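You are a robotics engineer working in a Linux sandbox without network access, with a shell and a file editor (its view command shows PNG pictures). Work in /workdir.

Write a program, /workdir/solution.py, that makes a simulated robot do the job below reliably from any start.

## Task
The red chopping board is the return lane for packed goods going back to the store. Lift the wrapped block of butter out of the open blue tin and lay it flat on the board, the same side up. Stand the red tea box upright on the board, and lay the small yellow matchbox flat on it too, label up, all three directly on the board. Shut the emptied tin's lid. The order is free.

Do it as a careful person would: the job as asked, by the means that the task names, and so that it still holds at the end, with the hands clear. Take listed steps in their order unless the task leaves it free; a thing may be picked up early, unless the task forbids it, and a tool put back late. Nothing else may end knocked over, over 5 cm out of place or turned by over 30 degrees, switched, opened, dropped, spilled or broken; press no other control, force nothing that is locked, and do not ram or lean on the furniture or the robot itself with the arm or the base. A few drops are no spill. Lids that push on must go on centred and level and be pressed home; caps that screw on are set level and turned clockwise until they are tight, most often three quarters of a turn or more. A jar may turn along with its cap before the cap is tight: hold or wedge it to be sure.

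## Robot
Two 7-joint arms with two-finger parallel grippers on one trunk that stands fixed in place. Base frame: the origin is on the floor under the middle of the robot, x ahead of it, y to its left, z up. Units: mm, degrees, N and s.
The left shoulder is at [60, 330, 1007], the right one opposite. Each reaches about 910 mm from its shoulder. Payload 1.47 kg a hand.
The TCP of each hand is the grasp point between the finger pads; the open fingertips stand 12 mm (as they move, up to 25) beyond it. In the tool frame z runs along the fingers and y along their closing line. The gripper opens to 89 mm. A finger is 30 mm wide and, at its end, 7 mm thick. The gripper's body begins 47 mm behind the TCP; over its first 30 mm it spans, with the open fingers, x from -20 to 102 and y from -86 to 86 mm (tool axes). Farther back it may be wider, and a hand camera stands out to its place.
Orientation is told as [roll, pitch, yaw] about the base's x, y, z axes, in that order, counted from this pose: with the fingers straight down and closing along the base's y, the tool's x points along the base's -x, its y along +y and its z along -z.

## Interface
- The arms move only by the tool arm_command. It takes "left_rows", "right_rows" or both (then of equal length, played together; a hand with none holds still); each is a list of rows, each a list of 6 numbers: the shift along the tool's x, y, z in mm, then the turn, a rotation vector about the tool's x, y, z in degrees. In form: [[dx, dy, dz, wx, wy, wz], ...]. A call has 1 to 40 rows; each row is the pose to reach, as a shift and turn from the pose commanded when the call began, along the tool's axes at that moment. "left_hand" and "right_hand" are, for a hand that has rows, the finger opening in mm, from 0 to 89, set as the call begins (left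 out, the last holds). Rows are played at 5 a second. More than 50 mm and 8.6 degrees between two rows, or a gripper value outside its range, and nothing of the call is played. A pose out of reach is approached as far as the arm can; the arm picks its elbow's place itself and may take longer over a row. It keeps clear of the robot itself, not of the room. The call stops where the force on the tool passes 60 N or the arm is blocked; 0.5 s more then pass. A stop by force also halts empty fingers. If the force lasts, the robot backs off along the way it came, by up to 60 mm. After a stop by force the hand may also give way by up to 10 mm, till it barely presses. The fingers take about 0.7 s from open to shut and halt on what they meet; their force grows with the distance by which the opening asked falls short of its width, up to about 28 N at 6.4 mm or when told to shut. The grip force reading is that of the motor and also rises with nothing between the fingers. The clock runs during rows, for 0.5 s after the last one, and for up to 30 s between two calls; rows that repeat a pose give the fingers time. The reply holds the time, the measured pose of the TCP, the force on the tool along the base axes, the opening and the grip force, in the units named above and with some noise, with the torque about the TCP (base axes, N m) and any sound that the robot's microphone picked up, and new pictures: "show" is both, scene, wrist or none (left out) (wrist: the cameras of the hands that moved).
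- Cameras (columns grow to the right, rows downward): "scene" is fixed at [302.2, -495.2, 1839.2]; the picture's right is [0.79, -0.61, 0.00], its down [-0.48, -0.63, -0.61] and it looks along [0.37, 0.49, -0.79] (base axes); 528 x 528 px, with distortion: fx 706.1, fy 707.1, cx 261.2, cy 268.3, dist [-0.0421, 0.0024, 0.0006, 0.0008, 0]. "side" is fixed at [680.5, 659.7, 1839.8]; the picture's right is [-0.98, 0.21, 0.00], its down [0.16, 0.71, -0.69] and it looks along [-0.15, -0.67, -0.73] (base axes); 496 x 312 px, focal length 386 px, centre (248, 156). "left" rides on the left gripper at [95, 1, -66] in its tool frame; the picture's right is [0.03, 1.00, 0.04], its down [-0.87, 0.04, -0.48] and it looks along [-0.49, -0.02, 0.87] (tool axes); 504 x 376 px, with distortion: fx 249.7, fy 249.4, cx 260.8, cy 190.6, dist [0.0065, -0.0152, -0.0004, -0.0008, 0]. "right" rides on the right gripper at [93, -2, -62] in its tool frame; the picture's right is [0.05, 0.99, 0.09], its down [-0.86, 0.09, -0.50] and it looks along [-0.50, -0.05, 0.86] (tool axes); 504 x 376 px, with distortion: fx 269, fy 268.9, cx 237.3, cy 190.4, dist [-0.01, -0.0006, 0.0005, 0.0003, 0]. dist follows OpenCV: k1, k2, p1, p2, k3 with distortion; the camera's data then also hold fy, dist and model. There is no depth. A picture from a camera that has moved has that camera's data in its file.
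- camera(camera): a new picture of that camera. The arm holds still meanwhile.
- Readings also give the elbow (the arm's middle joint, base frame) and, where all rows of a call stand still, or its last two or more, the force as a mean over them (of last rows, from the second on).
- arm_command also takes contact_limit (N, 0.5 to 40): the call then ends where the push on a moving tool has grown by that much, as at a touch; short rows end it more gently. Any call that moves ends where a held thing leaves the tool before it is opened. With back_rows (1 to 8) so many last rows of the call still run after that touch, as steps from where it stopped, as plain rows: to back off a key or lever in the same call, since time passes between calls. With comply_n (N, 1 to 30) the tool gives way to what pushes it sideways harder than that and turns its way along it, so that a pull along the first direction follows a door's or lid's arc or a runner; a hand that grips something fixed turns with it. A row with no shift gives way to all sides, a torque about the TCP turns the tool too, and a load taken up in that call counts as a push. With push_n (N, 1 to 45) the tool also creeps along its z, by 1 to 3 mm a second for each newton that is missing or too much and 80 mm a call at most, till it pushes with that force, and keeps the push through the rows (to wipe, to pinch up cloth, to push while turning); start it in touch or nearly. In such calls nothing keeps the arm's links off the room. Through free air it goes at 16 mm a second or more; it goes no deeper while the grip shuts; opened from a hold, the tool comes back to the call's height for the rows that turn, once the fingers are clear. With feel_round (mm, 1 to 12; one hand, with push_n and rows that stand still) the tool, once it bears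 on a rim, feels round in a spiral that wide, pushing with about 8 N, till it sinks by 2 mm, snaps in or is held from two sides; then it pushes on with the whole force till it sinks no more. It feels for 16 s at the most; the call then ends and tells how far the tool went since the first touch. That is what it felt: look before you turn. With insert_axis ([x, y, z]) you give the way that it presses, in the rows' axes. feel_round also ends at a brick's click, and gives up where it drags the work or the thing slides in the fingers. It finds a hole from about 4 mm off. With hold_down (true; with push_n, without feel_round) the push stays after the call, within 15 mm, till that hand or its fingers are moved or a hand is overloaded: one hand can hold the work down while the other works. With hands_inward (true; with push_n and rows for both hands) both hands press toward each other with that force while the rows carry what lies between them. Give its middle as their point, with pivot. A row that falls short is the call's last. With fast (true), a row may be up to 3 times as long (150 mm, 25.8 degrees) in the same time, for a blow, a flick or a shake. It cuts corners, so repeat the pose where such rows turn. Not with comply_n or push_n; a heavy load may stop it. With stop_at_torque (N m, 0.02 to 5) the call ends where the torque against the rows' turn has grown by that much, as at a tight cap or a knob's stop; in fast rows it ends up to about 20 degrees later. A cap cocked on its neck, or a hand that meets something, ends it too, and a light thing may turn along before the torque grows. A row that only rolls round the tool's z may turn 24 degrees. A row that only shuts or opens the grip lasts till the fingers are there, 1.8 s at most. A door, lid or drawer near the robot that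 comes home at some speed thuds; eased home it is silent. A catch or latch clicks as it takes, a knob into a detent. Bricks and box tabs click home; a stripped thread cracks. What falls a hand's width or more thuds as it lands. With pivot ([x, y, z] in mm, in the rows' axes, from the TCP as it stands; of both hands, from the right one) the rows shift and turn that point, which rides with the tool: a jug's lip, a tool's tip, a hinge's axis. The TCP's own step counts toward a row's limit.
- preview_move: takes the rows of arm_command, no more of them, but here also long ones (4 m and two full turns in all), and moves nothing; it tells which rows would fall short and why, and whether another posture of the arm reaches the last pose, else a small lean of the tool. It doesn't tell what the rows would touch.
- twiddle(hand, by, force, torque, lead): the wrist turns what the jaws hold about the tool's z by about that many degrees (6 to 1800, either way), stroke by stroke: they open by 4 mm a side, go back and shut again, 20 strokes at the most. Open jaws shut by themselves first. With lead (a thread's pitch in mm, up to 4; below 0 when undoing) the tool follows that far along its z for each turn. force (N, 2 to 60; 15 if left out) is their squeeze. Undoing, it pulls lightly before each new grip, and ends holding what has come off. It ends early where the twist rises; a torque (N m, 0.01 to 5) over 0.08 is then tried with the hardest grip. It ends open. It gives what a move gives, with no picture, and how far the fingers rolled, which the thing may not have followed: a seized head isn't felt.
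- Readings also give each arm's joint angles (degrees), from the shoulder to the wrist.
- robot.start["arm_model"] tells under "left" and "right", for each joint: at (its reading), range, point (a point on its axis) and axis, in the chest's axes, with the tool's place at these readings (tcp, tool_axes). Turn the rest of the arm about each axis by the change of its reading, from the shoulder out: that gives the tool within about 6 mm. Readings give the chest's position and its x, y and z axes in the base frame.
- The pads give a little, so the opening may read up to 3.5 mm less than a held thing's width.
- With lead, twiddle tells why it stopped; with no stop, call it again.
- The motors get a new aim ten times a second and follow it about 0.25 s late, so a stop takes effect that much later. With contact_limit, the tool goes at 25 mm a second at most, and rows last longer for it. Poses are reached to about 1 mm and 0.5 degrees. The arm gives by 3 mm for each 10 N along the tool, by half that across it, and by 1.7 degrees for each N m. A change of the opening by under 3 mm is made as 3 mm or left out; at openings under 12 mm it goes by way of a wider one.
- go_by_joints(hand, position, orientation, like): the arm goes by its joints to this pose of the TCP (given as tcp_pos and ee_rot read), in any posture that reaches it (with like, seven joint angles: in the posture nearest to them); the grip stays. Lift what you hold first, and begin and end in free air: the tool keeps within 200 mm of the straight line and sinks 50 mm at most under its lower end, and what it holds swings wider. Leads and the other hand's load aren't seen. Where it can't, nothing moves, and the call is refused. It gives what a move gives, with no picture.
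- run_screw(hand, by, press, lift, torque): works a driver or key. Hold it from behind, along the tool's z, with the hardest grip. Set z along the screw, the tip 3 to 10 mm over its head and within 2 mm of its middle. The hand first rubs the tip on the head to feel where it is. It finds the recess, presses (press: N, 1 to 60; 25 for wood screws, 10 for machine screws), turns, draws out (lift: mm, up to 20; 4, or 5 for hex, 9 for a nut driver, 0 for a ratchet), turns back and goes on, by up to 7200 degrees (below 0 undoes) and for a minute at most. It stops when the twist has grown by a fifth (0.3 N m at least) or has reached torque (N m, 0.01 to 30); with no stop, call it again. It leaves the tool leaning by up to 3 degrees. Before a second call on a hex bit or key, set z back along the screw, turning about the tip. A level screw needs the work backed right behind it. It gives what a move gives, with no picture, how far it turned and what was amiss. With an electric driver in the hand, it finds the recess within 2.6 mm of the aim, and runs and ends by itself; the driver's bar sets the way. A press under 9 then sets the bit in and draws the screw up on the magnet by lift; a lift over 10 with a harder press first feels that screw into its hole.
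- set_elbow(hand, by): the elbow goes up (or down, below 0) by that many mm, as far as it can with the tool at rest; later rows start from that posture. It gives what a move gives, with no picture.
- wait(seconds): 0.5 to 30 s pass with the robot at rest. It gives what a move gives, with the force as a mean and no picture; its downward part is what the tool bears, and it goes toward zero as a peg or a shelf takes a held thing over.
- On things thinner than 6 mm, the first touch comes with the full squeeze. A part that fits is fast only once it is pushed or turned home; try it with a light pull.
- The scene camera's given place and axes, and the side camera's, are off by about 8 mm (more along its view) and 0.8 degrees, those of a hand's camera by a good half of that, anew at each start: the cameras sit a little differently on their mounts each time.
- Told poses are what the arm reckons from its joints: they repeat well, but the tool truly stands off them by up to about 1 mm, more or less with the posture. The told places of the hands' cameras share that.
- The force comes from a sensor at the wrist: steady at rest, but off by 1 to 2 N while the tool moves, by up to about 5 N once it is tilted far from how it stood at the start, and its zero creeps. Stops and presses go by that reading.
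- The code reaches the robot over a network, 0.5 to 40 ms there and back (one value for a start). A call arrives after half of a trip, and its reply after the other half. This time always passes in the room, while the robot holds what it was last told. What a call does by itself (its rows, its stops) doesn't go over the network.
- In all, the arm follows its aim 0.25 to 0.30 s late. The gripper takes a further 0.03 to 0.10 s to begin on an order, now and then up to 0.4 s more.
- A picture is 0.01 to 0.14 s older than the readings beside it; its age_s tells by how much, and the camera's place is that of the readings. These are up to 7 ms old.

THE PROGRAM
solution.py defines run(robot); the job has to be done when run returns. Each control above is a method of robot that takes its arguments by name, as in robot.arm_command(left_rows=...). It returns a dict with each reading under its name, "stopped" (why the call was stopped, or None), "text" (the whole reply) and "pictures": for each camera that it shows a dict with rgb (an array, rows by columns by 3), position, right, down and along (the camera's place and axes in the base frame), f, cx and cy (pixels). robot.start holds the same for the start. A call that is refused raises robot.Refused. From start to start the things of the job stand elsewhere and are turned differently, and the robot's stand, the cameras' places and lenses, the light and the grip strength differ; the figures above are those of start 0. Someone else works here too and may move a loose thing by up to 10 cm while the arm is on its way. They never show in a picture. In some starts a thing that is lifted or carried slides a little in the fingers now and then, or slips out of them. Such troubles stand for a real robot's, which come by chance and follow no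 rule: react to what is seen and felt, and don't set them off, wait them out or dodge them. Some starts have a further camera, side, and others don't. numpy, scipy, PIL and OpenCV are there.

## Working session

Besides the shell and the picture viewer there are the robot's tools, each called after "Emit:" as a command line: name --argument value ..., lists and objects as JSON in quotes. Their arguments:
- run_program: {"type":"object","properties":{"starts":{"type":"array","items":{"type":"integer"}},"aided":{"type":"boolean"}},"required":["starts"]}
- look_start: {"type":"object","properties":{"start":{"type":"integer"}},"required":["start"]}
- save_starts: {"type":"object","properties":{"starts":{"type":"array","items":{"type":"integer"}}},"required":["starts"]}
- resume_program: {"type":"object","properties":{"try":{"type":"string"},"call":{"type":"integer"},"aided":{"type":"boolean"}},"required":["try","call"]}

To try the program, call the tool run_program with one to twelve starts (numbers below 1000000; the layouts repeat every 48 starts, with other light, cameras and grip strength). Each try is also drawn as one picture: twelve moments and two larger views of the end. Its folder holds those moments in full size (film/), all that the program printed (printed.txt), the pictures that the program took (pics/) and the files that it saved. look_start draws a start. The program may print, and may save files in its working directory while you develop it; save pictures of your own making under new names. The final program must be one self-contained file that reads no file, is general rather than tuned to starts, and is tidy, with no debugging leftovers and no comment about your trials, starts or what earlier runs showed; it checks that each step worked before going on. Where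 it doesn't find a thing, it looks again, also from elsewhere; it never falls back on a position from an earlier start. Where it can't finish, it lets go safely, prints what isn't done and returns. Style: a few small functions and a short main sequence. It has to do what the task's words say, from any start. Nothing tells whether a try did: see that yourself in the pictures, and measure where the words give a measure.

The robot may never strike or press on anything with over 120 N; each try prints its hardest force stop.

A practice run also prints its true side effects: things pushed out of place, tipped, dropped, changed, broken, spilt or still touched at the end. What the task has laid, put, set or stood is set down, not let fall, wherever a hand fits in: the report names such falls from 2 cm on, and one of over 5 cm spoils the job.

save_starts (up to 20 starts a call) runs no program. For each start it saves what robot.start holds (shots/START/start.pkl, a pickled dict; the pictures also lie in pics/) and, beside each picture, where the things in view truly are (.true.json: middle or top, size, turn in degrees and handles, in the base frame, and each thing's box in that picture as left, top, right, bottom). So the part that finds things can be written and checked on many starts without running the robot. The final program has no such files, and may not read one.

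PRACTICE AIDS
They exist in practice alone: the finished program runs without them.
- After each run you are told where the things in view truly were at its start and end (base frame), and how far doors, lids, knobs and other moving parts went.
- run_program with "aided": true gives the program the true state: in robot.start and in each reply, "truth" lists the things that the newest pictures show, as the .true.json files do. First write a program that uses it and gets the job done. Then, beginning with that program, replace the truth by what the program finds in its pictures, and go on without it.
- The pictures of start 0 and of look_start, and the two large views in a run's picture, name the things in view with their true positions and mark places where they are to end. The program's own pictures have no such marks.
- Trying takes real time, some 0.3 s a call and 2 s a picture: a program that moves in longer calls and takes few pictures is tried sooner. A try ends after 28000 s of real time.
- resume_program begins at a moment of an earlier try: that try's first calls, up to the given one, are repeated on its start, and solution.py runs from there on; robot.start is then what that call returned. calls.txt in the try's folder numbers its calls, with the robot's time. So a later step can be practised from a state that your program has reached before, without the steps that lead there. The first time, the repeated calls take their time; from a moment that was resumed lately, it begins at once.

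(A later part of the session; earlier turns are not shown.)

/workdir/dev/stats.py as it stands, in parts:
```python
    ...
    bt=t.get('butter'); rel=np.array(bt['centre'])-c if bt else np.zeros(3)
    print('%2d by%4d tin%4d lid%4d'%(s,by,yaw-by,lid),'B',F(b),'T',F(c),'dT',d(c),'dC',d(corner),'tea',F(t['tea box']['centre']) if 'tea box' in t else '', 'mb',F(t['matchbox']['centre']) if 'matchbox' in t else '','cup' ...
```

View /workdir/dev/a.png

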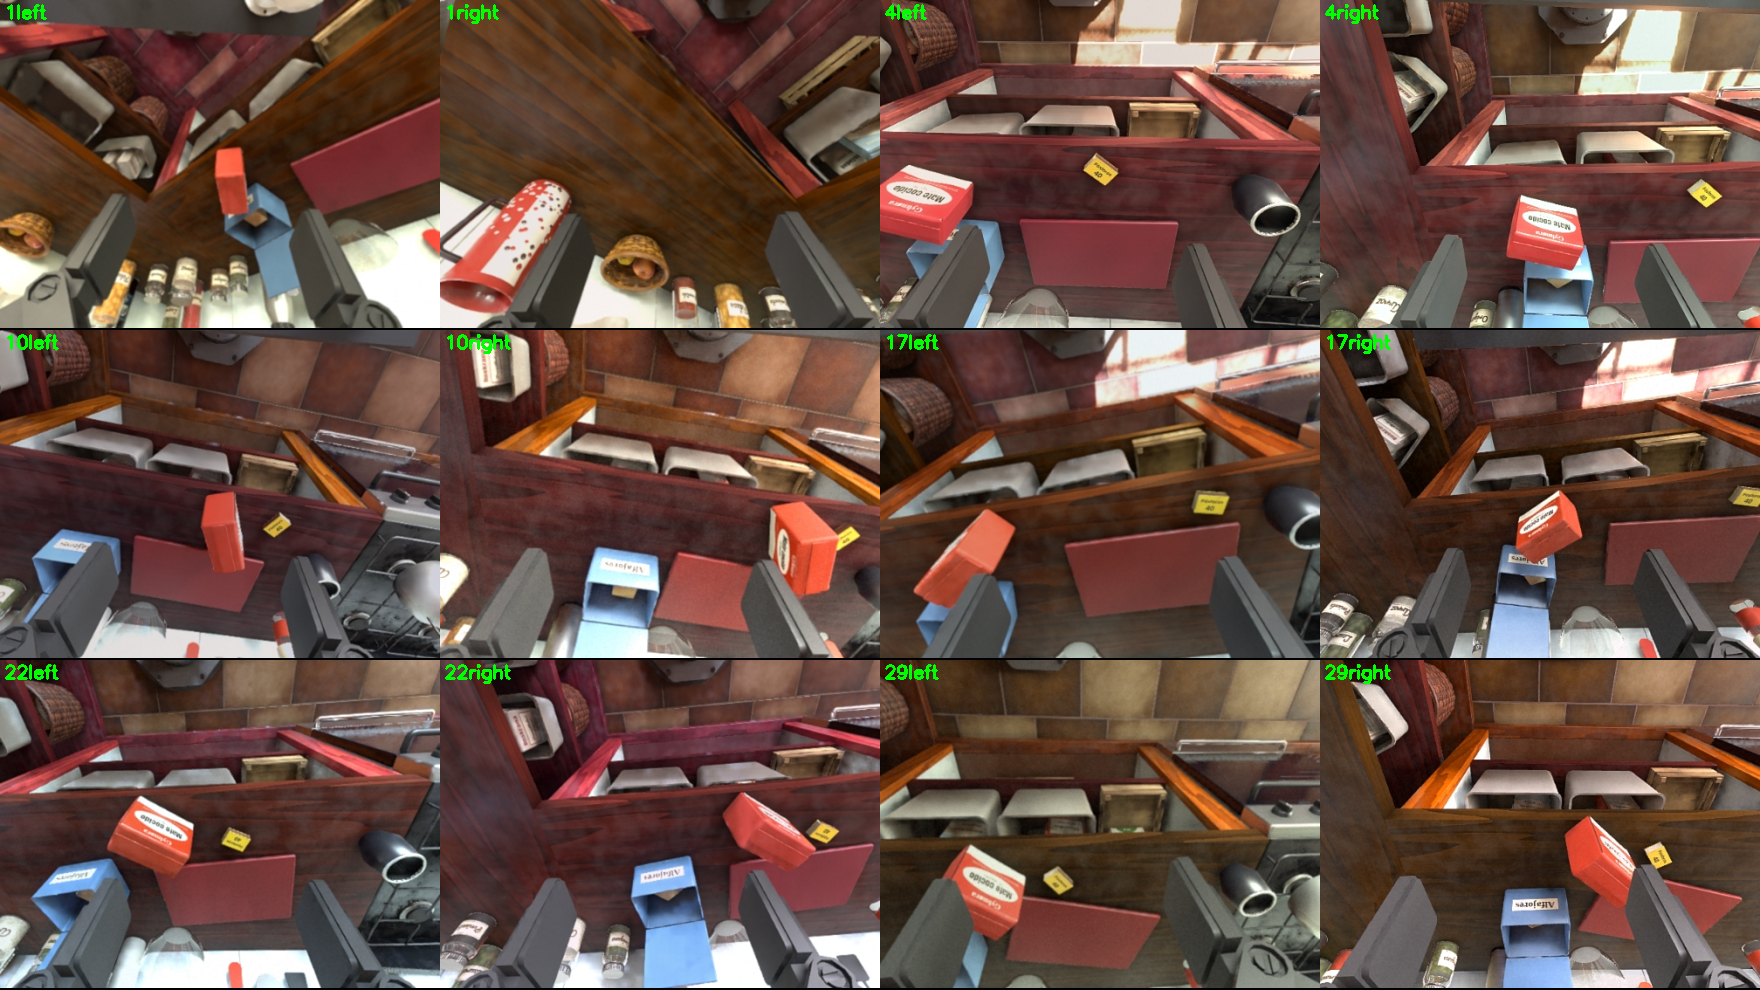

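```bash
mkdir -p /workdir/src; cd /workdir/src; cat > a_geo.py <<'E'
"""Lays the butter, the tea box and the matchbox on the chopping board and shuts the tin.

Things are boxes of known size, found by fitting their outlines to pictures. A pose of a hand is
[x, y, z, roll, pitch, heading]: the heading points to the side that carries the camera, and with a
positive pitch the fingers point that way too. Units are mm, degrees and N.
"""
from dataclasses import dataclass, replace
from functools import lru_cache
from itertools import product

import cv2
import numpy as np
from scipy.spatial.transform import Rotation

SIZES = {"board": (240, 360, 12), "tin": (130, 150, 100), "tea box": (140, 70, 120),
         "matchbox": (55, 38, 16), "butter": (100, 55, 36), "cup": (86, 86, 95)}
GRIPS = {"tea box": 67, "matchbox": 35, "butter": 49}  # openings that hold without crushing
WALL, FLOOR = 3, 4  # thickness of the tin's walls and of its bottom
SHELF = 420  # free height under the shelf
OPEN = 89
UP = np.array([0, 0, 1.0])
CORNERS = np.array(list(product((-0.5, 0.5), repeat=3)))
EDGES = np.array([(i, i + bit) for bit in (4, 2, 1) for i in range(8) if not i & bit])
rng = np.random.default_rng(0)


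class Trouble(Exception):
    """A step did not go as planned."""


# ---------------------------------------------------------------- geometry

def wrap(angle, period=360):
    return (angle + period / 2) % period - period / 2


def direction(angle):
    angle = np.radians(angle)
    return np.stack([np.cos(angle), np.sin(angle), 0 * angle], -1)


def bearing(vector):
    return np.degrees(np.arctan2(vector[..., 1], vector[..., 0]))


def rotation(roll, pitch, yaw):
    angles = np.stack(np.broadcast_arrays(roll, pitch, yaw), -1).astype(float)
    turn = Rotation.from_euler("xyz", angles.reshape(-1, 3), degrees=True)
    return turn.as_matrix().reshape(angles.shape + (3,))


def tool_axes(pose):
    return rotation(-pose[..., 3], -pose[..., 4], pose[..., 5]) * [1, -1, -1]


def make_pose(position, roll, pitch, heading):
    return np.stack(np.broadcast_arrays(*np.moveaxis(position, -1, 0), roll, pitch, heading), -1)


def shifted(pose, shift):
    return pose + np.concatenate([shift, 0 * shift], -1)


def trace(points, spacing):
    """Points along a polyline, at most that far apart."""
    points = np.array(points, float)
    return np.concatenate([np.linspace(a, b, int(np.linalg.norm(b - a) / spacing) + 2)
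                           for a, b in zip(points, points[1:])])


@dataclass
class Box:
    """A box, or an array of boxes. Pitch raises its -x end; a hollow one has only side walls."""
    centre: np.ndarray
    yaw: float
    size: tuple
    pitch: float = 0
    hollow: bool = False

    @property
    def axes(self):
        return rotation(0, self.pitch, self.yaw)

    @property
    def top(self):
        return self.centre[..., 2] + self.size[2] / 2

    def point(self, x, y, z=0):
        local = np.stack(np.broadcast_arrays(x, y, z), -1)
        return self.centre + (self.axes @ local[..., None])[..., 0]

    def local(self, points):
        return (points - self.centre) @ self.axes

    def corners(self):
        return self.centre[..., None, :] + (CORNERS * self.size) @ self.axes.swapaxes(-1, -2)

    def edge_points(self):
        ends = self.corners()[..., EDGES, :]
        points = np.linspace(ends[..., 0, :], ends[..., 1, :], 7, axis=-2)
        return points.reshape(points.shape[:-3] + (-1, 3))

    def distance(self, points):
        x, y, z = np.moveaxis(np.abs(self.local(points)) - np.divide(self.size, 2), -1, 0)
        side = np.maximum(x, y)
        if self.hollow:
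            side = np.maximum(side, 0.7 * (x + y) + 4)  # the corners are rounded
            side = np.abs(side + WALL / 2) - WALL / 2
        return np.maximum(side, z)


def lid_point(tin, angle, radius, side=0, above=0):
    """A point at that radius from the hinge and that far above the outside of the lid."""
    hinge = Box(tin.point(tin.size[0] / 2, 0, tin.size[2] / 2 + 2), tin.yaw, (0, 0, 0), angle)
    return hinge.point(-radius, side, above + 2)


def lid_box(tin, angle):
    return Box(lid_point(tin, angle, tin.size[0] / 2, above=-2), tin.yaw, (*tin.size[:2], 4), angle)


def linkage(opening):
    """Angle of the finger links, and how far the fingertips stand beyond the TCP."""
    swing = np.arcsin((opening / 2 - 9) / 55)
    return swing, 55 * np.cos(swing) - 30


@lru_cache(None)
def hand_shape(opening):
    """Points on the edges of the fingers, palm, camera and wrist, in tool axes."""
    swing, tip = linkage(opening)
    y = opening / 2
    knuckle = (7, 35 + 54 * np.sin(swing + 0.41), 54 * np.cos(swing + 0.41) - 91)
    both_sides = [
        trace([(15, 13, -76), (15.5, y, tip - 45), (15.5, y, tip), (0, y, tip), (0, y + 7, tip),
               (15.5, y + 7, tip), (15.5, y + 7, tip - 10), (15.5, y + 11.5, tip - 14),
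               (15.5, y + 11.5, tip - 42), (13, y + 33, tip - 61), knuckle, (7, 45, -97)], 5),
        trace([(20, 0, -47), (20, 50, -47), (0, 50, -47)], 6),
        trace([(20, 50, -47), (28, 50, -100), (27, 27, -150)], 20),
        trace([(45, 0, -150), (45, 0, -290), (32, 32, -290), (32, 32, -150), (0, 45, -150),
               (0, 45, -290)], 50)]
    one_side = [trace([(35, 14, -100), (68, 14, -74), (89, 14, -63), (105, 14, -85), (35, 14, -125)], 12),
                trace([(-33, 15, -78), (-57, 15, -78), (-57, 15, -115)], 15)]
    half = np.concatenate(both_sides + [part * [-1, 1, 1] for part in both_sides] + one_side)
    return np.unique(np.concatenate([half, half * [1, -1, 1]]), axis=0)


def clearance(poses, shape, obstacles):
    """For each pose, the least distance from a shape in tool axes to the obstacles."""
    points = poses[..., None, :3] + shape @ tool_axes(poses).swapaxes(-1, -2)
    return np.min([box.distance(points).min(-1) for box in obstacles], axis=0)


def tips_at(point, roll, pitch, heading, opening):
    """The pose that puts the point midway between the fingertips there."""
    pose = make_pose(point, roll, pitch, heading)
    return shifted(pose, -linkage(opening)[1] * tool_axes(pose)[..., 2])

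E
cat > /workdir/dev/g1.py <<'E'
exec(open('/workdir/src/a_geo.py').read())
print(len(hand_shape(66)))
tin=Box(np.array([0,0,50.]),0,SIZES['tin'],hollow=True); lid=lid_box(tin,102)
# margin of best grasp over butter states
def margin(x,y,psi,depth=13):
    b=Box(np.array([x,y,22.]),psi,SIZES['butter']); best=-9
    for w in (64,70,77,84):
        al,ac,t=np.array(list(product((-8,-4,0,4,8),(-4,-2,0,2,4),(-18,-12,-6,0,6,12,18)))).T
        P=tips_at(b.point(al,ac,18-depth),0,0,psi+180+t,w)
        sh=hand_shape(w); sh=sh[sh[:,2]>-80]
        best=max(best,clearance(P,sh,[tin,b]).max())
    return best
for psi in (10,15,20,25,30,35,40,45,50,55,60,65):
    print(psi,'perp',[round(float(margin(*(d*direction(psi+90))[:2],psi)),1) for d in (0,4,8,12)],'along',[round(float(margin(*(d*direction(psi))[:2],psi)),1) for d in (8,12,16)],'y',[round(float(margin(0,d,psi)),1) for d in (8,12,16)])
E
time python3 /workdir/dev/g1.py
```

```text
404
10 perp [1.0, 0.1, 0.1, 0.1] along [1.0, 1.0, 0.4] y [0.0, 0.1, 0.0]
15 perp [2.2, 2.1, 0.3, 0.1] along [2.2, 2.1, 2.1] y [0.2, 0.1, 0.0]
20 perp [4.3, 3.6, 1.3, 0.2] along [4.3, 3.7, 1.5] y [1.0, 0.1, 0.2]
25 perp [4.2, 4.0, 2.9, 0.3] along [4.2, 4.0, 2.8] y [2.9, 1.0, 0.1]
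30 perp [5.3, 4.2, 3.0, 1.4] along [5.3, 3.9, 3.0] y [3.6, 2.1, 0.1]
35 perp [5.7, 4.5, 3.5, 1.7] along [5.7, 4.0, 3.0] y [3.7, 1.9, 1.7]
40 perp [6.9, 5.5, 3.5, 2.1] along [6.9, 4.5, 2.5] y [4.4, 3.3, 1.6]
45 perp [5.7, 5.2, 3.5, 1.9] along [5.7, 4.6, 2.7] y [3.9, 3.0, 2.6]
50 perp [4.9, 4.2, 2.9, 1.2] along [4.9, 3.5, 1.7] y [3.9, 2.7, 1.7]
55 perp [4.2, 3.1, 1.8, 0.3] along [4.2, 2.3, 1.5] y [3.4, 2.3, 1.6]
60 perp [3.7, 2.3, 0.6, -0.2] along [3.7, 2.3, 1.0] y [2.3, 1.5, 1.0]
65 perp [1.0, 1.0, -0.1, -0.2] along [1.0, -0.1, -0.2] y [1.0, 1.0, -0.0]
real	0m2.298s
user	0m1.746s
sys	0m0.545s
```

```bash
cd /workdir/src; cat > d_push.py <<'E'
# ---------------------------------------------------------------- planning pushes in the tin

def slide(state, points, step, friction):
    """Moves blocks of butter (x, y, angle) out of the way of fingertip points that made a step."""
    turn = np.exp(1j * state[:, 2])
    local = (points - (state[:, 0] + 1j * state[:, 1])[:, None]) / turn[:, None]
    depths = np.stack([SIZES["butter"][0] / 2 - abs(local.real), SIZES["butter"][1] / 2 - abs(local.imag)])
    each, deepest = np.arange(len(state)), depths.min(0).argmax(1)
    lever, depths = local[each, deepest], depths[:, each, deepest]
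    normal = -np.where(depths[0] < depths[1], np.sign(lever.real), 1j * np.sign(lever.imag)) + 1e-9
    depth, lever = np.maximum(depths.min(0), 0), lever / normal / GYRATION
    across, along = -lever.imag, lever.real
    drag = (step / turn / normal).imag
    ratio = ((1 + across ** 2) * drag - across * along * depth) / (
        (1 + along ** 2) * depth - across * along * drag + 1e-9)
    ratio = np.where((1 + along ** 2) * depth > across * along * drag, ratio, np.sign(drag))
    ratio = np.clip(ratio, -friction, friction)
    force = depth / np.maximum(1 + across * (across + along * ratio), 0.5)
    shift = force * (1 + 1j * ratio) * normal * turn
    return state + np.stack([shift.real, shift.imag, force * (across + along * ratio) / GYRATION], -1)


def after_push(state, points, stroke, friction):
    """Where pushes leave the butter, and how far they drive it into the tin's walls."""
    state, jam = np.tile(state, (len(stroke), 1)), 0
    for share in np.linspace(0, 1, 31)[1:]:
        state = slide(state, points + share * stroke[:, None], stroke / 30, friction)
        cos, sin = abs(np.cos(state[:, 2])), abs(np.sin(state[:, 2]))
        extent = np.stack([cos, sin], -1) * SIZES["butter"][0] + np.stack([sin, cos], -1) * SIZES["butter"][1]
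        over = abs(state[:, :2]) + extent / 2 - np.divide(SIZES["tin"][:2], 2) + WALL
        jam = np.maximum(jam, over.max(1))
    return state, jam


def awkwardness(state):
    """Below 1 where the butter lies centred and along a diagonal of the tin, so that a hand fits."""
    offset = (state[..., 0] + 1j * state[..., 1]) / np.exp(1j * state[..., 2])
    angle = abs(wrap(np.degrees(state[..., 2]), 180))
    return np.sqrt((offset.real / 13) ** 2 + (offset.imag / 9) ** 2 + ((angle - 40) / 20) ** 2)


def pushes(tin, butter, opening, count=20000):
    """Random short pushes with the tip of one finger, or of both shut, with how good their result is."""
    heading = rng.uniform(-180, 180, count)
    lean = rng.uniform(-30, 30, (2, count)) * (rng.random(count) < 0.7) * (opening == 0)
    place = tin.point(*rng.uniform(-0.5, 0.5, (2, count)) * np.array(tin.size)[:2, None])
    place += direction(heading + 90) * rng.choice((-0.5, 0.5), (count, 1)) * opening
    place[:, 2] = butter.top - BITE
    start = tips_at(place, *lean, heading, opening)
    stroke = rng.uniform(6, 45, (count, 1)) * direction(rng.uniform(-180, 180, count))
    tip = np.array([(x, side * (opening / 2 + y), linkage(opening)[1])
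                    for x in np.linspace(-15.5, 15.5, 5) for y in (0, 7) for side in (1, -1)])
    gap = clearance(start, tip, [butter])
    keep = (gap > 3) & (gap < 8) & (clearance(start, tip, [tin]) > 2.5)
    start, stroke = start[keep], stroke[keep]
    points = tin.local(start[:, None, :3] + tip @ tool_axes(start).swapaxes(1, 2)) @ [1, 1j, 0]
    state = np.array([*tin.local(butter.centre)[:2], np.radians(butter.yaw - tin.yaw)])
    cost = 0
    for friction in (0.2, 0.7):
        result, jam = after_push(state, points, stroke @ tin.axes @ [1, 1j, 0], friction)
        cost = cost + (awkwardness(result) + 0.3 * np.maximum(jam, 0)) / 2
    return [(c, opening, pose, shifted(pose, way)) for c, pose, way in zip(cost, start, stroke)]

E
cat > /workdir/dev/g2.py <<'E'
import time
exec(open('/workdir/src/a_geo.py').read()); GYRATION=32; BITE=7
exec(open('/workdir/src/d_push.py').read())
np.set_printoptions(precision=1,suppress=True,linewidth=200)
tin=Box(np.array([0,0,50.]),0,SIZES['tin'],hollow=True); lid=lid_box(tin,102)
def plan(b):
    opts=sorted(pushes(tin,b,0,40000)+pushes(tin,b,44,40000),key=lambda o:o[0])
    for k,(c,w,a,e) in enumerate(opts):
        if abs(wrap(a[5]-10))>168: continue
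        P=np.linspace(a,e,4); P=np.r_[P,shifted(a,UP*np.array([[20],[40],[60]]))]
        if clearance(P,hand_shape(w),[tin,lid]).min()>2.4 and clearance(a,hand_shape(w),[b])>3: return k,len(opts),c,w,a,e
import sys
cases=[(0,-10,62),(-3,-16,1),(-13,1,89),(5,-13,-7),(-16,2,-72),(-1,14,-7),(7,14,-65),(6,-22,-2),(12,17,80),(19,0,90),(19,15,88),(-19,5,89),(1,-1,1),(8,-15,-78),(0,0,90),(10,30,0)]
for x,y,a in cases:
    st=np.array([x,y,np.radians(a)]); out=[]; t=time.time()
    for it in range(8):
        if awkwardness(st)<0.85: break
        b=Box(np.array([st[0],st[1],22.]),np.degrees(st[2]),SIZES['butter'])
        k,n,c,w,A,E=plan(b)
        sh=hand_shape(w); pts=A[:3]+sh@tool_axes(A).T; pts=pts[pts[:,2]<b.top]
        st,jam=after_push(st,(pts@[1,1j,0])[None],np.array([(E-A)[:3]@[1,1j,0]]),rng.uniform(.1,.9)); st=st[0]
        out.append('w%d %.1f>%.1f(%d/%d)'%(w,c,awkwardness(st),k,n))
    print((x,y,a),out,np.r_[st[:2],np.degrees(st[2])],'%.0fs'%(time.time()-t))
E
time python3 /workdir/dev/g2.py
```

```text
(0, -10, 62) ['w44 0.8>0.7(0/1823)'] [ 3.3  1.2 53.2] 1s
(-3, -16, 1) ['w44 2.0>2.0(46/1501)', 'w44 1.9>1.9(131/1772)', 'w44 0.4>0.3(0/1850)'] [ -1.2   3.4 -38.2] 2s
(-13, 1, 89) ['w44 1.9>1.9(2/1928)', 'w44 1.6>1.6(88/1786)', 'w44 1.0>1.0(2/1755)', 'w44 1.0>1.0(116/1695)', 'w44 0.8>0.7(85/1591)'] [ 5.4  2.  50. ] 3s
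(5, -13, -7) ['w44 2.1>2.1(87/1673)', 'w44 2.1>1.8(172/2068)', 'w0 2.0>1.8(471/2339)', 'w0 2.0>1.8(616/2321)', 'w44 2.0>1.8(1076/2315)', 'w0 2.0>1.8(468/2340)', 'w0 2.0>2.2(679/2353)', 'w44 2.2>2.2(170/1888)'] [ 8.9 -7.4 -0.8] 5s
(-16, 2, -72) ['w44 1.7>1.7(13/1872)', 'w44 1.0>0.9(27/1872)', 'w44 0.7>0.7(54/1724)'] [ -6.4   1.  -48. ] 2s
(-1, 14, -7) ['w44 2.0>2.2(83/1638)', 'w44 1.3>1.3(4/2155)', 'w0 1.3>1.3(282/1941)', 'w44 1.1>1.1(48/1820)', 'w44 1.0>1.0(79/1908)', 'w44 0.8>0.8(30/1962)'] [-0.2 -5.8 30.1] 3s
(7, 14, -65) ['w44 2.0>2.0(945/1921)', 'w44 2.0>2.0(971/1947)', 'w44 2.0>2.0(101/2037)', 'w0 2.0>2.0(393/1940)', 'w44 2.0>2.0(957/1966)', 'w44 2.0>2.0(906/1929)', 'w0 2.0>2.0(304/1915)', 'w44 1.8>1.8(83/1906)'] [  8.5  11.4 -60.3] 5s
(6, -22, -2) ['w44 2.7>2.7(11/1518)', 'w44 2.4>2.4(41/1523)', 'w44 2.0>2.0(27/1582)', 'w44 1.9>1.5(51/1926)', 'w0 2.0>1.5(97/1996)', 'w44 1.8>1.1(41/2038)', 'w0 1.7>1.1(666/1982)', 'w44 1.4>0.8(5/2014)'] [  8.4  -2.3 -34.7] 4s
(12, 17, 80) ['w44 2.7>2.7(1149/2386)', 'w0 2.7>2.7(371/2536)', 'w0 2.7>2.7(153/2425)', 'w0 2.7>2.7(540/2474)', 'w44 2.6>2.6(39/2506)', 'w0 2.6>2.6(932/2371)', 'w0 2.6>2.6(84/2382)', 'w44 2.6>2.6(1135/2383)'] [13.4 15.7 78.7] 5s
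(19, 0, 90) ['w44 3.2>3.2(53/1752)', 'w0 3.2>3.2(405/1627)', 'w44 3.1>3.1(19/1653)', 'w44 3.1>3.1(63/1812)', 'w44 3.1>3.1(19/1806)', 'w0 3.1>3.1(136/2120)', 'w0 3.1>3.1(693/2119)', 'w0 3.1>3.1(82/2119)'] [22.1 11.5 77.1] 4s
(19, 15, 88) ['w44 3.4>3.4(51/1958)', 'w0 3.4>3.4(173/2122)', 'w0 3.4>3.4(109/1994)', 'w0 3.4>3.4(158/1998)', 'w0 3.4>3.4(190/2010)', 'w0 3.4>3.4(133/2077)', 'w0 3.4>3.4(112/1958)', 'w0 3.4>3.4(871/2016)'] [21.3 14.3 84.1] 4s
(-19, 5, 89) ['w44 3.0>3.0(12/1670)', 'w44 2.5>2.5(10/1936)', 'w44 2.0>2.0(18/2133)', 'w44 1.7>1.8(30/2091)', 'w44 1.5>1.5(59/2047)', 'w44 1.4>1.4(80/1917)', 'w44 1.2>1.2(63/1844)', 'w44 1.2>1.2(795/1647)'] [  6.6   6.6 129.6] 4s
(1, -1, 1) ['w44 1.4>1.4(27/2425)', 'w44 1.2>1.2(114/1921)', 'w44 1.2>1.2(152/1902)', 'w44 1.2>1.2(108/1933)', 'w44 1.1>1.1(87/1929)', 'w44 1.1>1.1(128/1851)', 'w44 1.0>1.0(98/1824)', 'w0 1.0>1.0(381/1907)'] [  4.6   3.9 -23.7] 4s
(8, -15, -78) ['w44 2.3>2.2(74/2397)', 'w44 2.3>2.1(30/2314)', 'w0 2.4>2.1(975/2255)', 'w44 2.4>2.1(1057/2314)', 'w44 2.4>2.1(999/2233)', 'w44 2.4>2.1(1107/2312)', 'w44 2.4>2.1(1059/2279)', 'w44 2.4>2.1(1145/2309)'] [ 14.6 -15.9 -63.3] 5s
(0, 0, 90) ['w44 2.3>2.2(152/1594)', 'w44 2.1>2.1(147/1749)', 'w44 2.1>2.1(945/1943)', 'w44 2.0>2.0(105/1746)', 'w44 2.0>2.0(166/1805)', 'w44 2.0>2.0(143/1842)', 'w44 1.9>1.9(85/1848)', 'w44 1.9>1.9(978/1943)'] [ 12.9  -4.2 113.6] 4s
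(10, 30, 0) ['w44 3.9>3.9(1/1764)', 'w0 3.9>3.9(89/1817)', 'w0 3.9>3.9(24/1826)', 'w0 3.9>3.9(20/1757)', 'w0 3.9>3.9(99/1784)', 'w0 3.9>3.9(51/1880)', 'w0 3.9>3.9(120/1795)', 'w0 3.9>3.9(62/1778)'] [10.8 29.7  2. ] 4s
real	0m58.434s
user	1m1.231s
sys	0m2.663s
```

```bash
cd /workdir; cat dev/e3.py dev/e4.py | cut -c1-220; for d in runs/006* runs/007* runs/008* runs/009*; do echo == $d; cut -c1-175 $d/printed.txt | head -24; done
```

```text
def rel(h):
    c,n,a,yaw=tin(h); b=h.T('butter'); d=np.array(b['centre'])-c
    print('      butter in tin %.0f %.0f z %.0f yaw %.0f tilt %s'%(d@n,d@a,b['centre'][2],(b['yaw']-yaw+90)%180-90,b['tilt']),'tin',c,'%.1f'%yaw,'lid',h.T('pantry tin lid')['now'])
def run(robot):
    h=H(robot,'right'); c,n,a,yaw=tin(h)
    like=[10,20,0,80,0,120,0]
    h.go(c-n*150+Z*150,frame(yaw,30),like=like); h.st(); print(h.r['right_joint angles'])
    h.move(c-n*65+Z*65,frame(yaw,30)); h.st(); h.pic('look'); rel(h)
    # profile by touch: closing axis along the width, push the tin either way
    R=frame(yaw,0,180)
    h.move(c-n*30+Z*45,frame(yaw,0,90),w=0); h.move(c-n*30+Z*45,frame(yaw,0,170),turn=12);h.move(c-n*20+Z*45,R); print(h.r['right_joint angles']); h.st()
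    for w,zs in ((0,(-10,-20,-30)),(30,(-25,-33))):
      for z in zs:
        out=[]
        for sg in (1,-1):
            c,n,a,yaw=tin(h); h.move(c-n*20+Z*z,R,w=w,hold=2)
            g={0:{-10:50,-20:40,-30:31},30:{-25:24,-33:18}}[w][z]
            h.move(h.p+sg*a*g,R,step=6,hold=2); c2=tin(h)[0]; out.append((round(sg*(h.p-c2)@a,1),round(sg*(c2-c)@a,1)))
        print('w',w,'z',z,out,h.p[2]-c2[2])
    h.move(c-n*20+Z*-25); h.move(c-n*30+Z*45); h.pic('x'); rel(h)
    c,n,a,yaw=tin(h); b=h.T('butter'); d=np.array(b['centre'])-c
    # front-wall straddle, push the left end
    R=frame(yaw,0,90); h.move(c-n*60+Z*45,R,w=44,turn=8)
    p=c+n*(-62+3-22)+a*(d@a+40)
    h.move(p+Z*35,R); h.move(p+Z*(-60-7+23.5),R,step=5,contact_limit=2); h.st('down'); h.pic('straddle')
    h.move(h.p-Z*8,R,step=1,contact_limit=1.5); h.st('bottom'); print(h.p[2]-c[2]); h.move(p+Z*(-60-7+23.5),R)
    for k in range(4):
        h.move(h.p+n*9,R,step=3,hold=1); h.st('push'); rel(h)
    h.move(h.p-n*10); h.move(h.p+Z*80); h.pic('after')
def rel(h):
    c,n,a,yaw=tin(h); b=h.T('butter'); d=np.array(b['centre'])-c
    print('      butter in tin %.0f %.0f z %.0f yaw %.0f tilt %s'%(d@n,d@a,b['centre'][2],(b['yaw']-yaw+90)%180-90,b['tilt']),'tin',c,'%.1f'%yaw,'lid',h.T('pantry tin lid')['now'], len(h.r['truth']))
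def run(robot):
    h=H(robot,'right'); c,n,a,yaw=tin(h)
    like=[10,20,0,80,0,120,0]
    h.go(c-n*150+Z*150,frame(yaw,30),like=like); h.st(); print(h.r['right_joint angles'])
    h.move(c-n*65+Z*65,frame(yaw,30)); h.st(); h.pic('look'); rel(h); h.pic('s','side')
    c,n,a,yaw=tin(h); b=h.T('butter'); d=np.array(b['centre'])-c
    # front-wall straddle, push the left end
    R=frame(yaw,0,90); h.move(c-n*60+Z*45,R,w=44,turn=8)
    p=c+n*(-62+3-22)+a*(d@a+40)
    h.move(p+Z*35,R); h.move(p+Z*(-60-7+23.5),R,step=5,contact_limit=2); h.st('down')
    if h.r['stopped']: return
    h.move(h.p-Z*8,R,step=1,contact_limit=1.5); h.st('bottom'); print(h.p[2]-c[2]); h.move(p+Z*(-60-7+23.5),R,step=3)
    for k in range(4):
        h.move(h.p+n*9,R,step=3,hold=1); h.st('push'); rel(h)
    h.move(h.p-n*10); h.move(h.p+Z*80)
    h.move(c-n*65+Z*65,frame(yaw,30)); h.st(); h.pic('look'); h.pic('s','side'); rel(h)
    # back push, right end
    c,n,a,yaw=tin(h); b=h.T('butter'); d=np.array(b['centre'])-c
    R=frame(yaw,25,90); h.move(c-n*40+Z*50,R,w=0,turn=8)
    tip=c+n*44+a*(d@a-38)-Z*64; p=tip-25*R[:,2]
    h.move(p-R[:,2]*80,R); h.move(p,R,step=5,contact_limit=2); h.st('down')
    if h.r['stopped']: return
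    for k in range(5):
        h.move(h.p-n*8,R,step=3,hold=1); h.st('push'); rel(h)
    h.move(h.p+n*8); h.move(h.p+Z*80)
    h.move(c-n*65+Z*65,frame(yaw,30)); h.st(); h.pic('look'); h.pic('s','side'); rel(h)
== runs/006_start20
 t 5.3 p [ 640.1 -237.1 1180.2] [-0.1, 49.9, -175.1] F [-0.2, 0.2, -0.6] T [0.0, -0.08, -0.01] w 0.0 22.5 stop None
Traceback (most recent call last):
  File "solution.py", line 55, in run
    h.move(tip(lidpt(h,a0,110,-10)),R); h.wait(); h.st()
               ~~~~~^^^^^^^^^^^^^^
  File "solution.py", line 47, in lidpt
    c,n,a,yaw=tin(h); t=np.radians(ang)
              ~~~^^^
  File "solution.py", line 38, in tin
    L=h.T('pantry tin lid'); a=np.array(L['axis']); a/=np.linalg.norm(a); n=np.array([a[1],-a[0],0]); c=np.array(L['pivot'])-65*n; c[2]-=2
  File "solution.py", line 14, in T
    def T(s,name): return next(t for t in s.r['truth'] if t['name']==name)
                          ~~~~^^^^^^^^^^^^^^^^^^^^^^^^^^^^^^^^^^^^^^^^^^^^
StopIteration
== runs/006_start3
 t 4.9 p [ 643.8 -317.  1142.6] [0.3, 49.9, -172.3] F [0.2, 2.2, -1.3] T [-0.18, -0.1, -0.23] w 0.0 23.0 stop None
Traceback (most recent call last):
  File "solution.py", line 55, in run
    h.move(tip(lidpt(h,a0,110,-10)),R); h.wait(); h.st()
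               ~~~~~^^^^^^^^^^^^^^
  File "solution.py", line 47, in lidpt
    c,n,a,yaw=tin(h); t=np.radians(ang)
              ~~~^^^
  File "solution.py", line 38, in tin
    L=h.T('pantry tin lid'); a=np.array(L['axis']); a/=np.linalg.norm(a); n=np.array([a[1],-a[0],0]); c=np.array(L['pivot'])-65*n; c[2]-=2
  File "solution.py", line 14, in T
    def T(s,name): return next(t for t in s.r['truth'] if t['name']==name)
                          ~~~~^^^^^^^^^^^^^^^^^^^^^^^^^^^^^^^^^^^^^^^^^^^^
StopIteration
== runs/007_start20
 t 5.3 p [ 640.1 -237.1 1180.2] [-0.1, 49.9, -175.1] F [-0.2, 0.2, -0.6] T [0.0, -0.08, -0.01] w 0.0 22.5 stop 
 t 7.5 p [ 683.4 -234.4 1137.6] [0.0, 50.2, -174.7] F [-0.17, 0.13, -0.26] T [0.0, -0.04, -0.02] w 0.0 22.8 stop 
open 94 t 9.1 p [ 690.8 -232.4 1137.1] [0.1, 49.8, -174.6] F [0.01, 0.03, -0.13] T [0.0, -0.02, -0.01] w 0.0 23.0 stop 
      
open 98 t 10.8 p [ 698.6 -232.9 1137.2] [0.0, 50.2, -174.8] F [0.06, 0.0, -0.08] T [0.01, -0.01, 0.0] w 0.0 23.2 stop 
      
open 102 t 12.6 p [ 707.  -231.5 1137.1] [0.0, 50.1, -175.3] F [-0.38, -0.02, -0.29] T [0.02, -0.08, 0.0] w 0.0 22.9 stop 
      
 t 18.6 p [ 618.6 -239.7 1119. ] [-0.1, 0.1, 45.0] F [-0.2, 0.0, -0.1] T [0.01, -0.04, 0.0] w 0.0 23.0 stop 
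 t 22.0 p [ 640.2 -231.3  982.4] [0.3, -0.2, 45.0] F [-0.13, -0.46, -0.16] T [0.07, -0.01, -0.01] w 45.6 0.1 stop 
       ('butter', [640.0, -231.0, 931.0], 135.0, 0) ('pantry tin lid', [713.0, -231.0, 1011.0], [-0.09, 1.0, 0.0], 100.9)
touch t 24.3 p [ 640.5 -231.   972.8] [0.3, -0.1, 45.0] F [-0.1, 0.1, -0.1] T [-0.01, -0.03, 0.0] w 45.6 0.0 stop stopped in row 9 (right hand): the force on the tool changed 
drag3 t 26.2 p [ 645.3 -233.9  971.5] [0.2, -0.2, 45.0] F [-1.0, 0.3, 2.9] T [-0.04, -0.04, -0.02] w 45.6 0.1 stop 
       ('butter', [642.0, -232.0, 930.0], 135.0, 0) ('pantry tin lid', [713.0, -231.0, 1011.0], [-0.09, 1.0, 0.0], 100.9)
drag6 t 28.2 p [ 649.8 -236.8  971.3] [0.3, -0.2, 44.9] F [-1.8, 1.0, 5.9] T [-0.06, 0.08, -0.05] w 45.9 1.0 stop 
       ('butter', [646.0, -234.0, 930.0], 135.0, 0) ('pantry tin lid', [713.0, -231.0, 1011.0], [-0.09, 1.0, 0.0], 100.9)
twist6 t 30.9 p [ 650.8 -237.9  971.3] [-0.1, -0.2, 54.7] F [-1.2, -0.2, 6.5] T [0.02, 0.09, -0.09] w 45.6 1.0 stop 
       ('butter', [647.0, -236.0, 930.0], 139.0, 0) ('pantry tin lid', [714.0, -231.0, 1011.0], [-0.09, 1.0, 0.0], 100.9)
twist15 t 33.5 p [ 650.9 -237.9  968.7] [-0.2, -0.4, 64.0] F [-4.5, -0.2, 15.3] T [0.04, -0.01, -0.42] w 45.9 1.7 stop 
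       ('butter', [647.0, -237.0, 929.0], 143.0, 0) ('pantry tin lid', [714.0, -230.0, 1011.0], [-0.09, 1.0, 0.0], 105.0)
 t 34.6 p [ 650.6 -238.  1037.5] [0.1, -0.1, 65.0] F [-0.2, -0.1, -0.8] T [0.02, -0.03, 0.0] w 45.6 0.0 stop 
== runs/007_start3
 t 4.9 p [ 644.4 -317.3 1142.9] [-0.2, 49.7, -172.5] F [0.1, 1.5, -1.1] T [-0.13, -0.12, -0.15] w 0.0 23.0 stop 
 t 6.9 p [ 689.  -310.9 1115. ] [0.3, 50.2, -172.6] F [0.34, 1.34, -1.48] T [-0.1, -0.16, -0.13] w 0.0 22.5 stop 
open 82 t 9.0 p [ 707.5 -309.3 1120.5] [0.3, 50.2, -172.1] F [0.11, 1.62, -1.39] T [-0.14, -0.18, -0.18] w 0.0 22.9 stop 
      
open 92 t 11.2 p [ 726.7 -306.1 1123.7] [-0.7, 49.9, -172.9] F [-0.01, 1.65, -1.34] T [-0.14, -0.16, -0.19] w 0.0 22.8 stop 
      
open 102 t 13.3 p [ 745.9 -303.7 1122.4] [0.3, 50.2, -172.5] F [0.22, 1.57, -1.35] T [-0.14, -0.15, -0.17] w 0.0 23.0 stop 
      
 t 18.3 p [ 657.4 -315.6 1105.2] [0.2, 0.0, -27.2] F [-0.3, 0.7, 0.5] T [-0.11, -0.04, 0.0] w 0.0 22.7 stop 
 t 21.6 p [ 681.7 -317.1  967.6] [-0.1, 0.0, -26.9] F [-0.01, 0.29, 0.41] T [-0.03, 0.01, 0.01] w 45.6 0.2 stop 
       ('butter', [682.0, -317.0, 917.0], -117.0, 0) ('pantry tin lid', [752.0, -303.0, 997.0], [-0.13, 0.99, 0.0], 101.1)
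touch t 23.8 p [ 681.9 -316.8  958.5] [-0.1, 0.1, -26.9] F [-0.4, 0.3, 0.8] T [-0.06, -0.07, 0.01] w 45.6 0.0 stop stopped in row 8 (right hand): the force on the tool changed
drag3 t 25.8 p [ 686.  -312.3  957.3] [0.0, 0.0, -26.8] F [-0.8, 0.1, 2.5] T [0.01, -0.04, 0.03] w 45.6 0.0 stop 
       ('butter', [682.0, -317.0, 917.0], -117.0, 0) ('pantry tin lid', [752.0, -303.0, 997.0], [-0.13, 0.99, 0.0], 101.2)
drag6 t 27.7 p [ 690.3 -309.8  956.7] [-0.2, 0.0, -26.9] F [-2.8, -0.7, 6.0] T [-0.1, 0.04, 0.02] w 46.4 1.0 stop 
       ('butter', [686.0, -315.0, 916.0], -117.0, 0) ('pantry tin lid', [752.0, -303.0, 997.0], [-0.13, 0.99, 0.0], 101.2)
twist6 t 30.2 p [ 690.8 -308.7  956.6] [0.0, -0.1, -36.7] F [-1.0, 0.0, 6.8] T [-0.05, 0.08, 0.1] w 46.0 0.8 stop 
       ('butter', [686.0, -315.0, 916.0], -117.0, 0) ('pantry tin lid', [752.0, -303.0, 997.0], [-0.13, 0.99, 0.0], 101.2)
twist15 t 32.8 p [ 691.1 -309.   953.8] [0.1, -0.4, -46.3] F [-2.4, -2.2, 14.2] T [-0.07, 0.07, 0.35] w 46.4 2.1 stop 
       ('butter', [685.0, -315.0, 915.0], -118.0, 0) ('pantry tin lid', [752.0, -303.0, 997.0], [-0.13, 0.99, 0.0], 102.2)
 t 34.1 p [ 690.9 -309.5 1023.9] [-0.2, 0.0, -46.8] F [0.0, 0.6, 0.7] T [-0.09, 0.0, 0.01] w 45.6 0.1 stop 
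== runs/008_start31
 t 3.0 p [ 296.9 -522.9 1148.6] [0.1, 30.1, 124.1] F [0.1, -0.2, 0.2] T [0.04, 0.01, -0.01] w 88.7 0.0 stop 
[-31.8, -55.3, 0.8, 139.6, -12.4, 68.4, 26.6]
 t 4.3 p [ 343.6 -592.8 1065.1] [0.0, 30.1, 123.9] F [-0.2, 0.1, 0.4] T [0.01, -0.03, -0.01] w 88.7 0.1 stop 
      butter in tin -19 5 z 921 yaw 89 tilt 0 tin [ 380.6 -647.1  999. ] -56.0 lid 79.7
[-115.7, -22.3, 61.2, 113.5, 19.5, 78.3, 175.3]
 t 10.8 p [ 370.9 -630.3 1043.7] [-0.4, -0.1, -55.8] F [0.2, -0.2, 0.1] T [0.02, 0.03, -0.01] w 0.0 16.3 stop 
w 0 z -10 [(np.float64(49.3), np.float64(0.0)), (np.float64(50.1), np.float64(0.0))] -9.100000000000023
w 0 z -20 [(np.float64(40.5), np.float64(0.0)), (np.float64(39.8), np.float64(0.0))] -20.5
w 0 z -30 [(np.float64(30.3), np.float64(0.0)), (np.float64(31.1), np.float64(0.0))] -30.0
w 30 z -25 [(np.float64(24.6), np.float64(0.0)), (np.float64(24.4), np.float64(0.0))] -25.5
w 30 z -33 [(np.float64(18.3), np.float64(0.0)), (np.float64(18.1), np.float64(0.0))] -33.299999999999955
      butter in tin -19 5 z 921 yaw 89 tilt 0 tin [ 380.6 -647.1  999. ] -56.0 lid 79.7
down t 50.9 p [ 372.8 -554.8 1034.8] [-0.1, -0.1, 34.0] F [0.1, 0.2, 0.7] T [0.01, 0.01, 0.0] w 44.0 0.6 stop stopped in row 1 (right hand): the force on the tool changed by a
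bottom t 51.8 p [ 372.7 -555.  1035.2] [-0.1, -0.1, 34.0] F [0.0, 0.0, 0.8] T [0.01, -0.01, 0.0] w 44.0 0.0 stop stopped in row 2 (right hand): the force on the tool changed b
36.200000000000045
push t 54.2 p [ 377.  -561.8  995.2] [-0.3, 0.1, 34.1] F [0.0, 0.0, 0.6] T [0.0, -0.01, 0.0] w 44.0 0.1 stop 
     {'stops so far': '1, the hardest at 270 N'}
      butter in tin -19 5 z 921 yaw 89 tilt 0 tin [ 380.6 -647.1  999. ] -56.0 lid 79.7
push t 55.5 p [ 382.1 -569.7  995.3] [0.0, 0.0, 33.8] F [0.2, 0.2, 0.2] T [-0.04, 0.01, 0.01] w 44.0 0.0 stop 
     {'stops so far': '1, the hardest at 270 N'}
      butter in tin -19 5 z 921 yaw 89 tilt 0 tin [ 380.6 -647.1  999. ] -56.0 lid 79.7
push t 56.9 p [ 386.8 -577.5  995.5] [0.0, 0.0, 33.9] F [0.2, -0.1, 0.4] T [0.01, 0.03, -0.01] w 44.0 0.0 stop 
     {'stops so far': '1, the hardest at 270 N'}
      butter in tin -19 5 z 921 yaw 89 tilt 0 tin [ 380.6 -647.1  999. ] -56.0 lid 79.7
== runs/009_start11
 t 4.4 p [ 587.7 -203.8 1146.3] [-0.1, 29.9, 167.7] F [0.6, -1.2, -0.3] T [0.15, 0.07, 0.08] w 88.8 0.1 stop 
[60.0, -9.0, -37.6, 105.1, -25.4, 58.6, 42.7]
 t 5.9 p [ 671.5 -222.5 1060.3] [0.3, 30.0, 168.3] F [0.5, -1.3, -0.2] T [0.17, 0.05, 0.09] w 88.8 0.1 stop 
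      butter in tin -16 -7 z 918 yaw 82 tilt 0 tin [ 734.4 -235.4  996. ] -12.1 lid 87.4 0
down t 13.7 p [ 662.3 -186.   953.8] [0.0, -0.1, 78.0] F [0.2, 0.0, 0.4] T [0.01, 0.03, 0.0] w 44.0 0.1 stop 
bottom t 15.5 p [ 662.9 -185.7  949.8] [-0.1, 0.0, 77.5] F [-0.3, 0.2, 1.0] T [-0.02, -0.01, 0.01] w 44.0 0.1 stop stopped in row 7 (right hand): the force on the tool changed
-46.200000000000045
push t 17.8 p [ 670.4 -188.2  952.3] [-0.1, -0.1, 78.0] F [0.0, 0.0, 0.1] T [0.01, 0.0, 0.0] w 44.0 0.0 stop 
      butter in tin -16 -7 z 918 yaw 82 tilt 0 tin [ 734.4 -235.4  996. ] -12.1 lid 87.4 13
push t 19.4 p [ 679.4 -190.   952.4] [-0.1, 0.0, 78.0] F [-0.4, -0.1, 0.1] T [0.0, 0.01, -0.01] w 43.5 0.1 stop 
      butter in tin -12 -8 z 918 yaw 79 tilt 0 tin [ 735.4 -235.4  996. ] -12.1 lid 87.4 13
push t 21.0 p [ 688.  -192.5  952.6] [-0.1, 0.0, 78.0] F [-0.4, -0.1, 0.0] T [0.01, 0.02, -0.02] w 43.5 0.1 stop 
      butter in tin -7 -9 z 918 yaw 75 tilt 0 tin [ 737.4 -237.4  996. ] -12.1 lid 87.4 13
push t 22.5 p [ 696.3 -194.2  952.5] [0.4, -0.2, 78.0] F [-0.4, 0.3, 0.3] T [0.0, -0.02, 0.0] w 43.5 0.1 stop 
      butter in tin -2 -10 z 918 yaw 73 tilt 0 tin [ 739.6 -238.8  996. ] -12.7 lid 87.4 13
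 t 28.0 p [ 671.4 -220.9 1062.2] [0.3, 29.9, 168.0] F [0.5, -1.3, -0.2] T [0.17, 0.06, 0.08] w 44.0 0.1 stop 
      butter in tin -2 -11 z 918 yaw 73 tilt 0 tin [ 739.6 -237.8  996. ] -12.7 lid 87.4 0
down t 35.6 p [ 754.5 -291.3  971.1] [-25.1, 0.2, 77.7] F [0.9, -1.0, 0.2] T [0.13, 0.09, 0.04] w 0.0 19.3 stop stopped in row 15 (right hand): the force on the tool changed b
```

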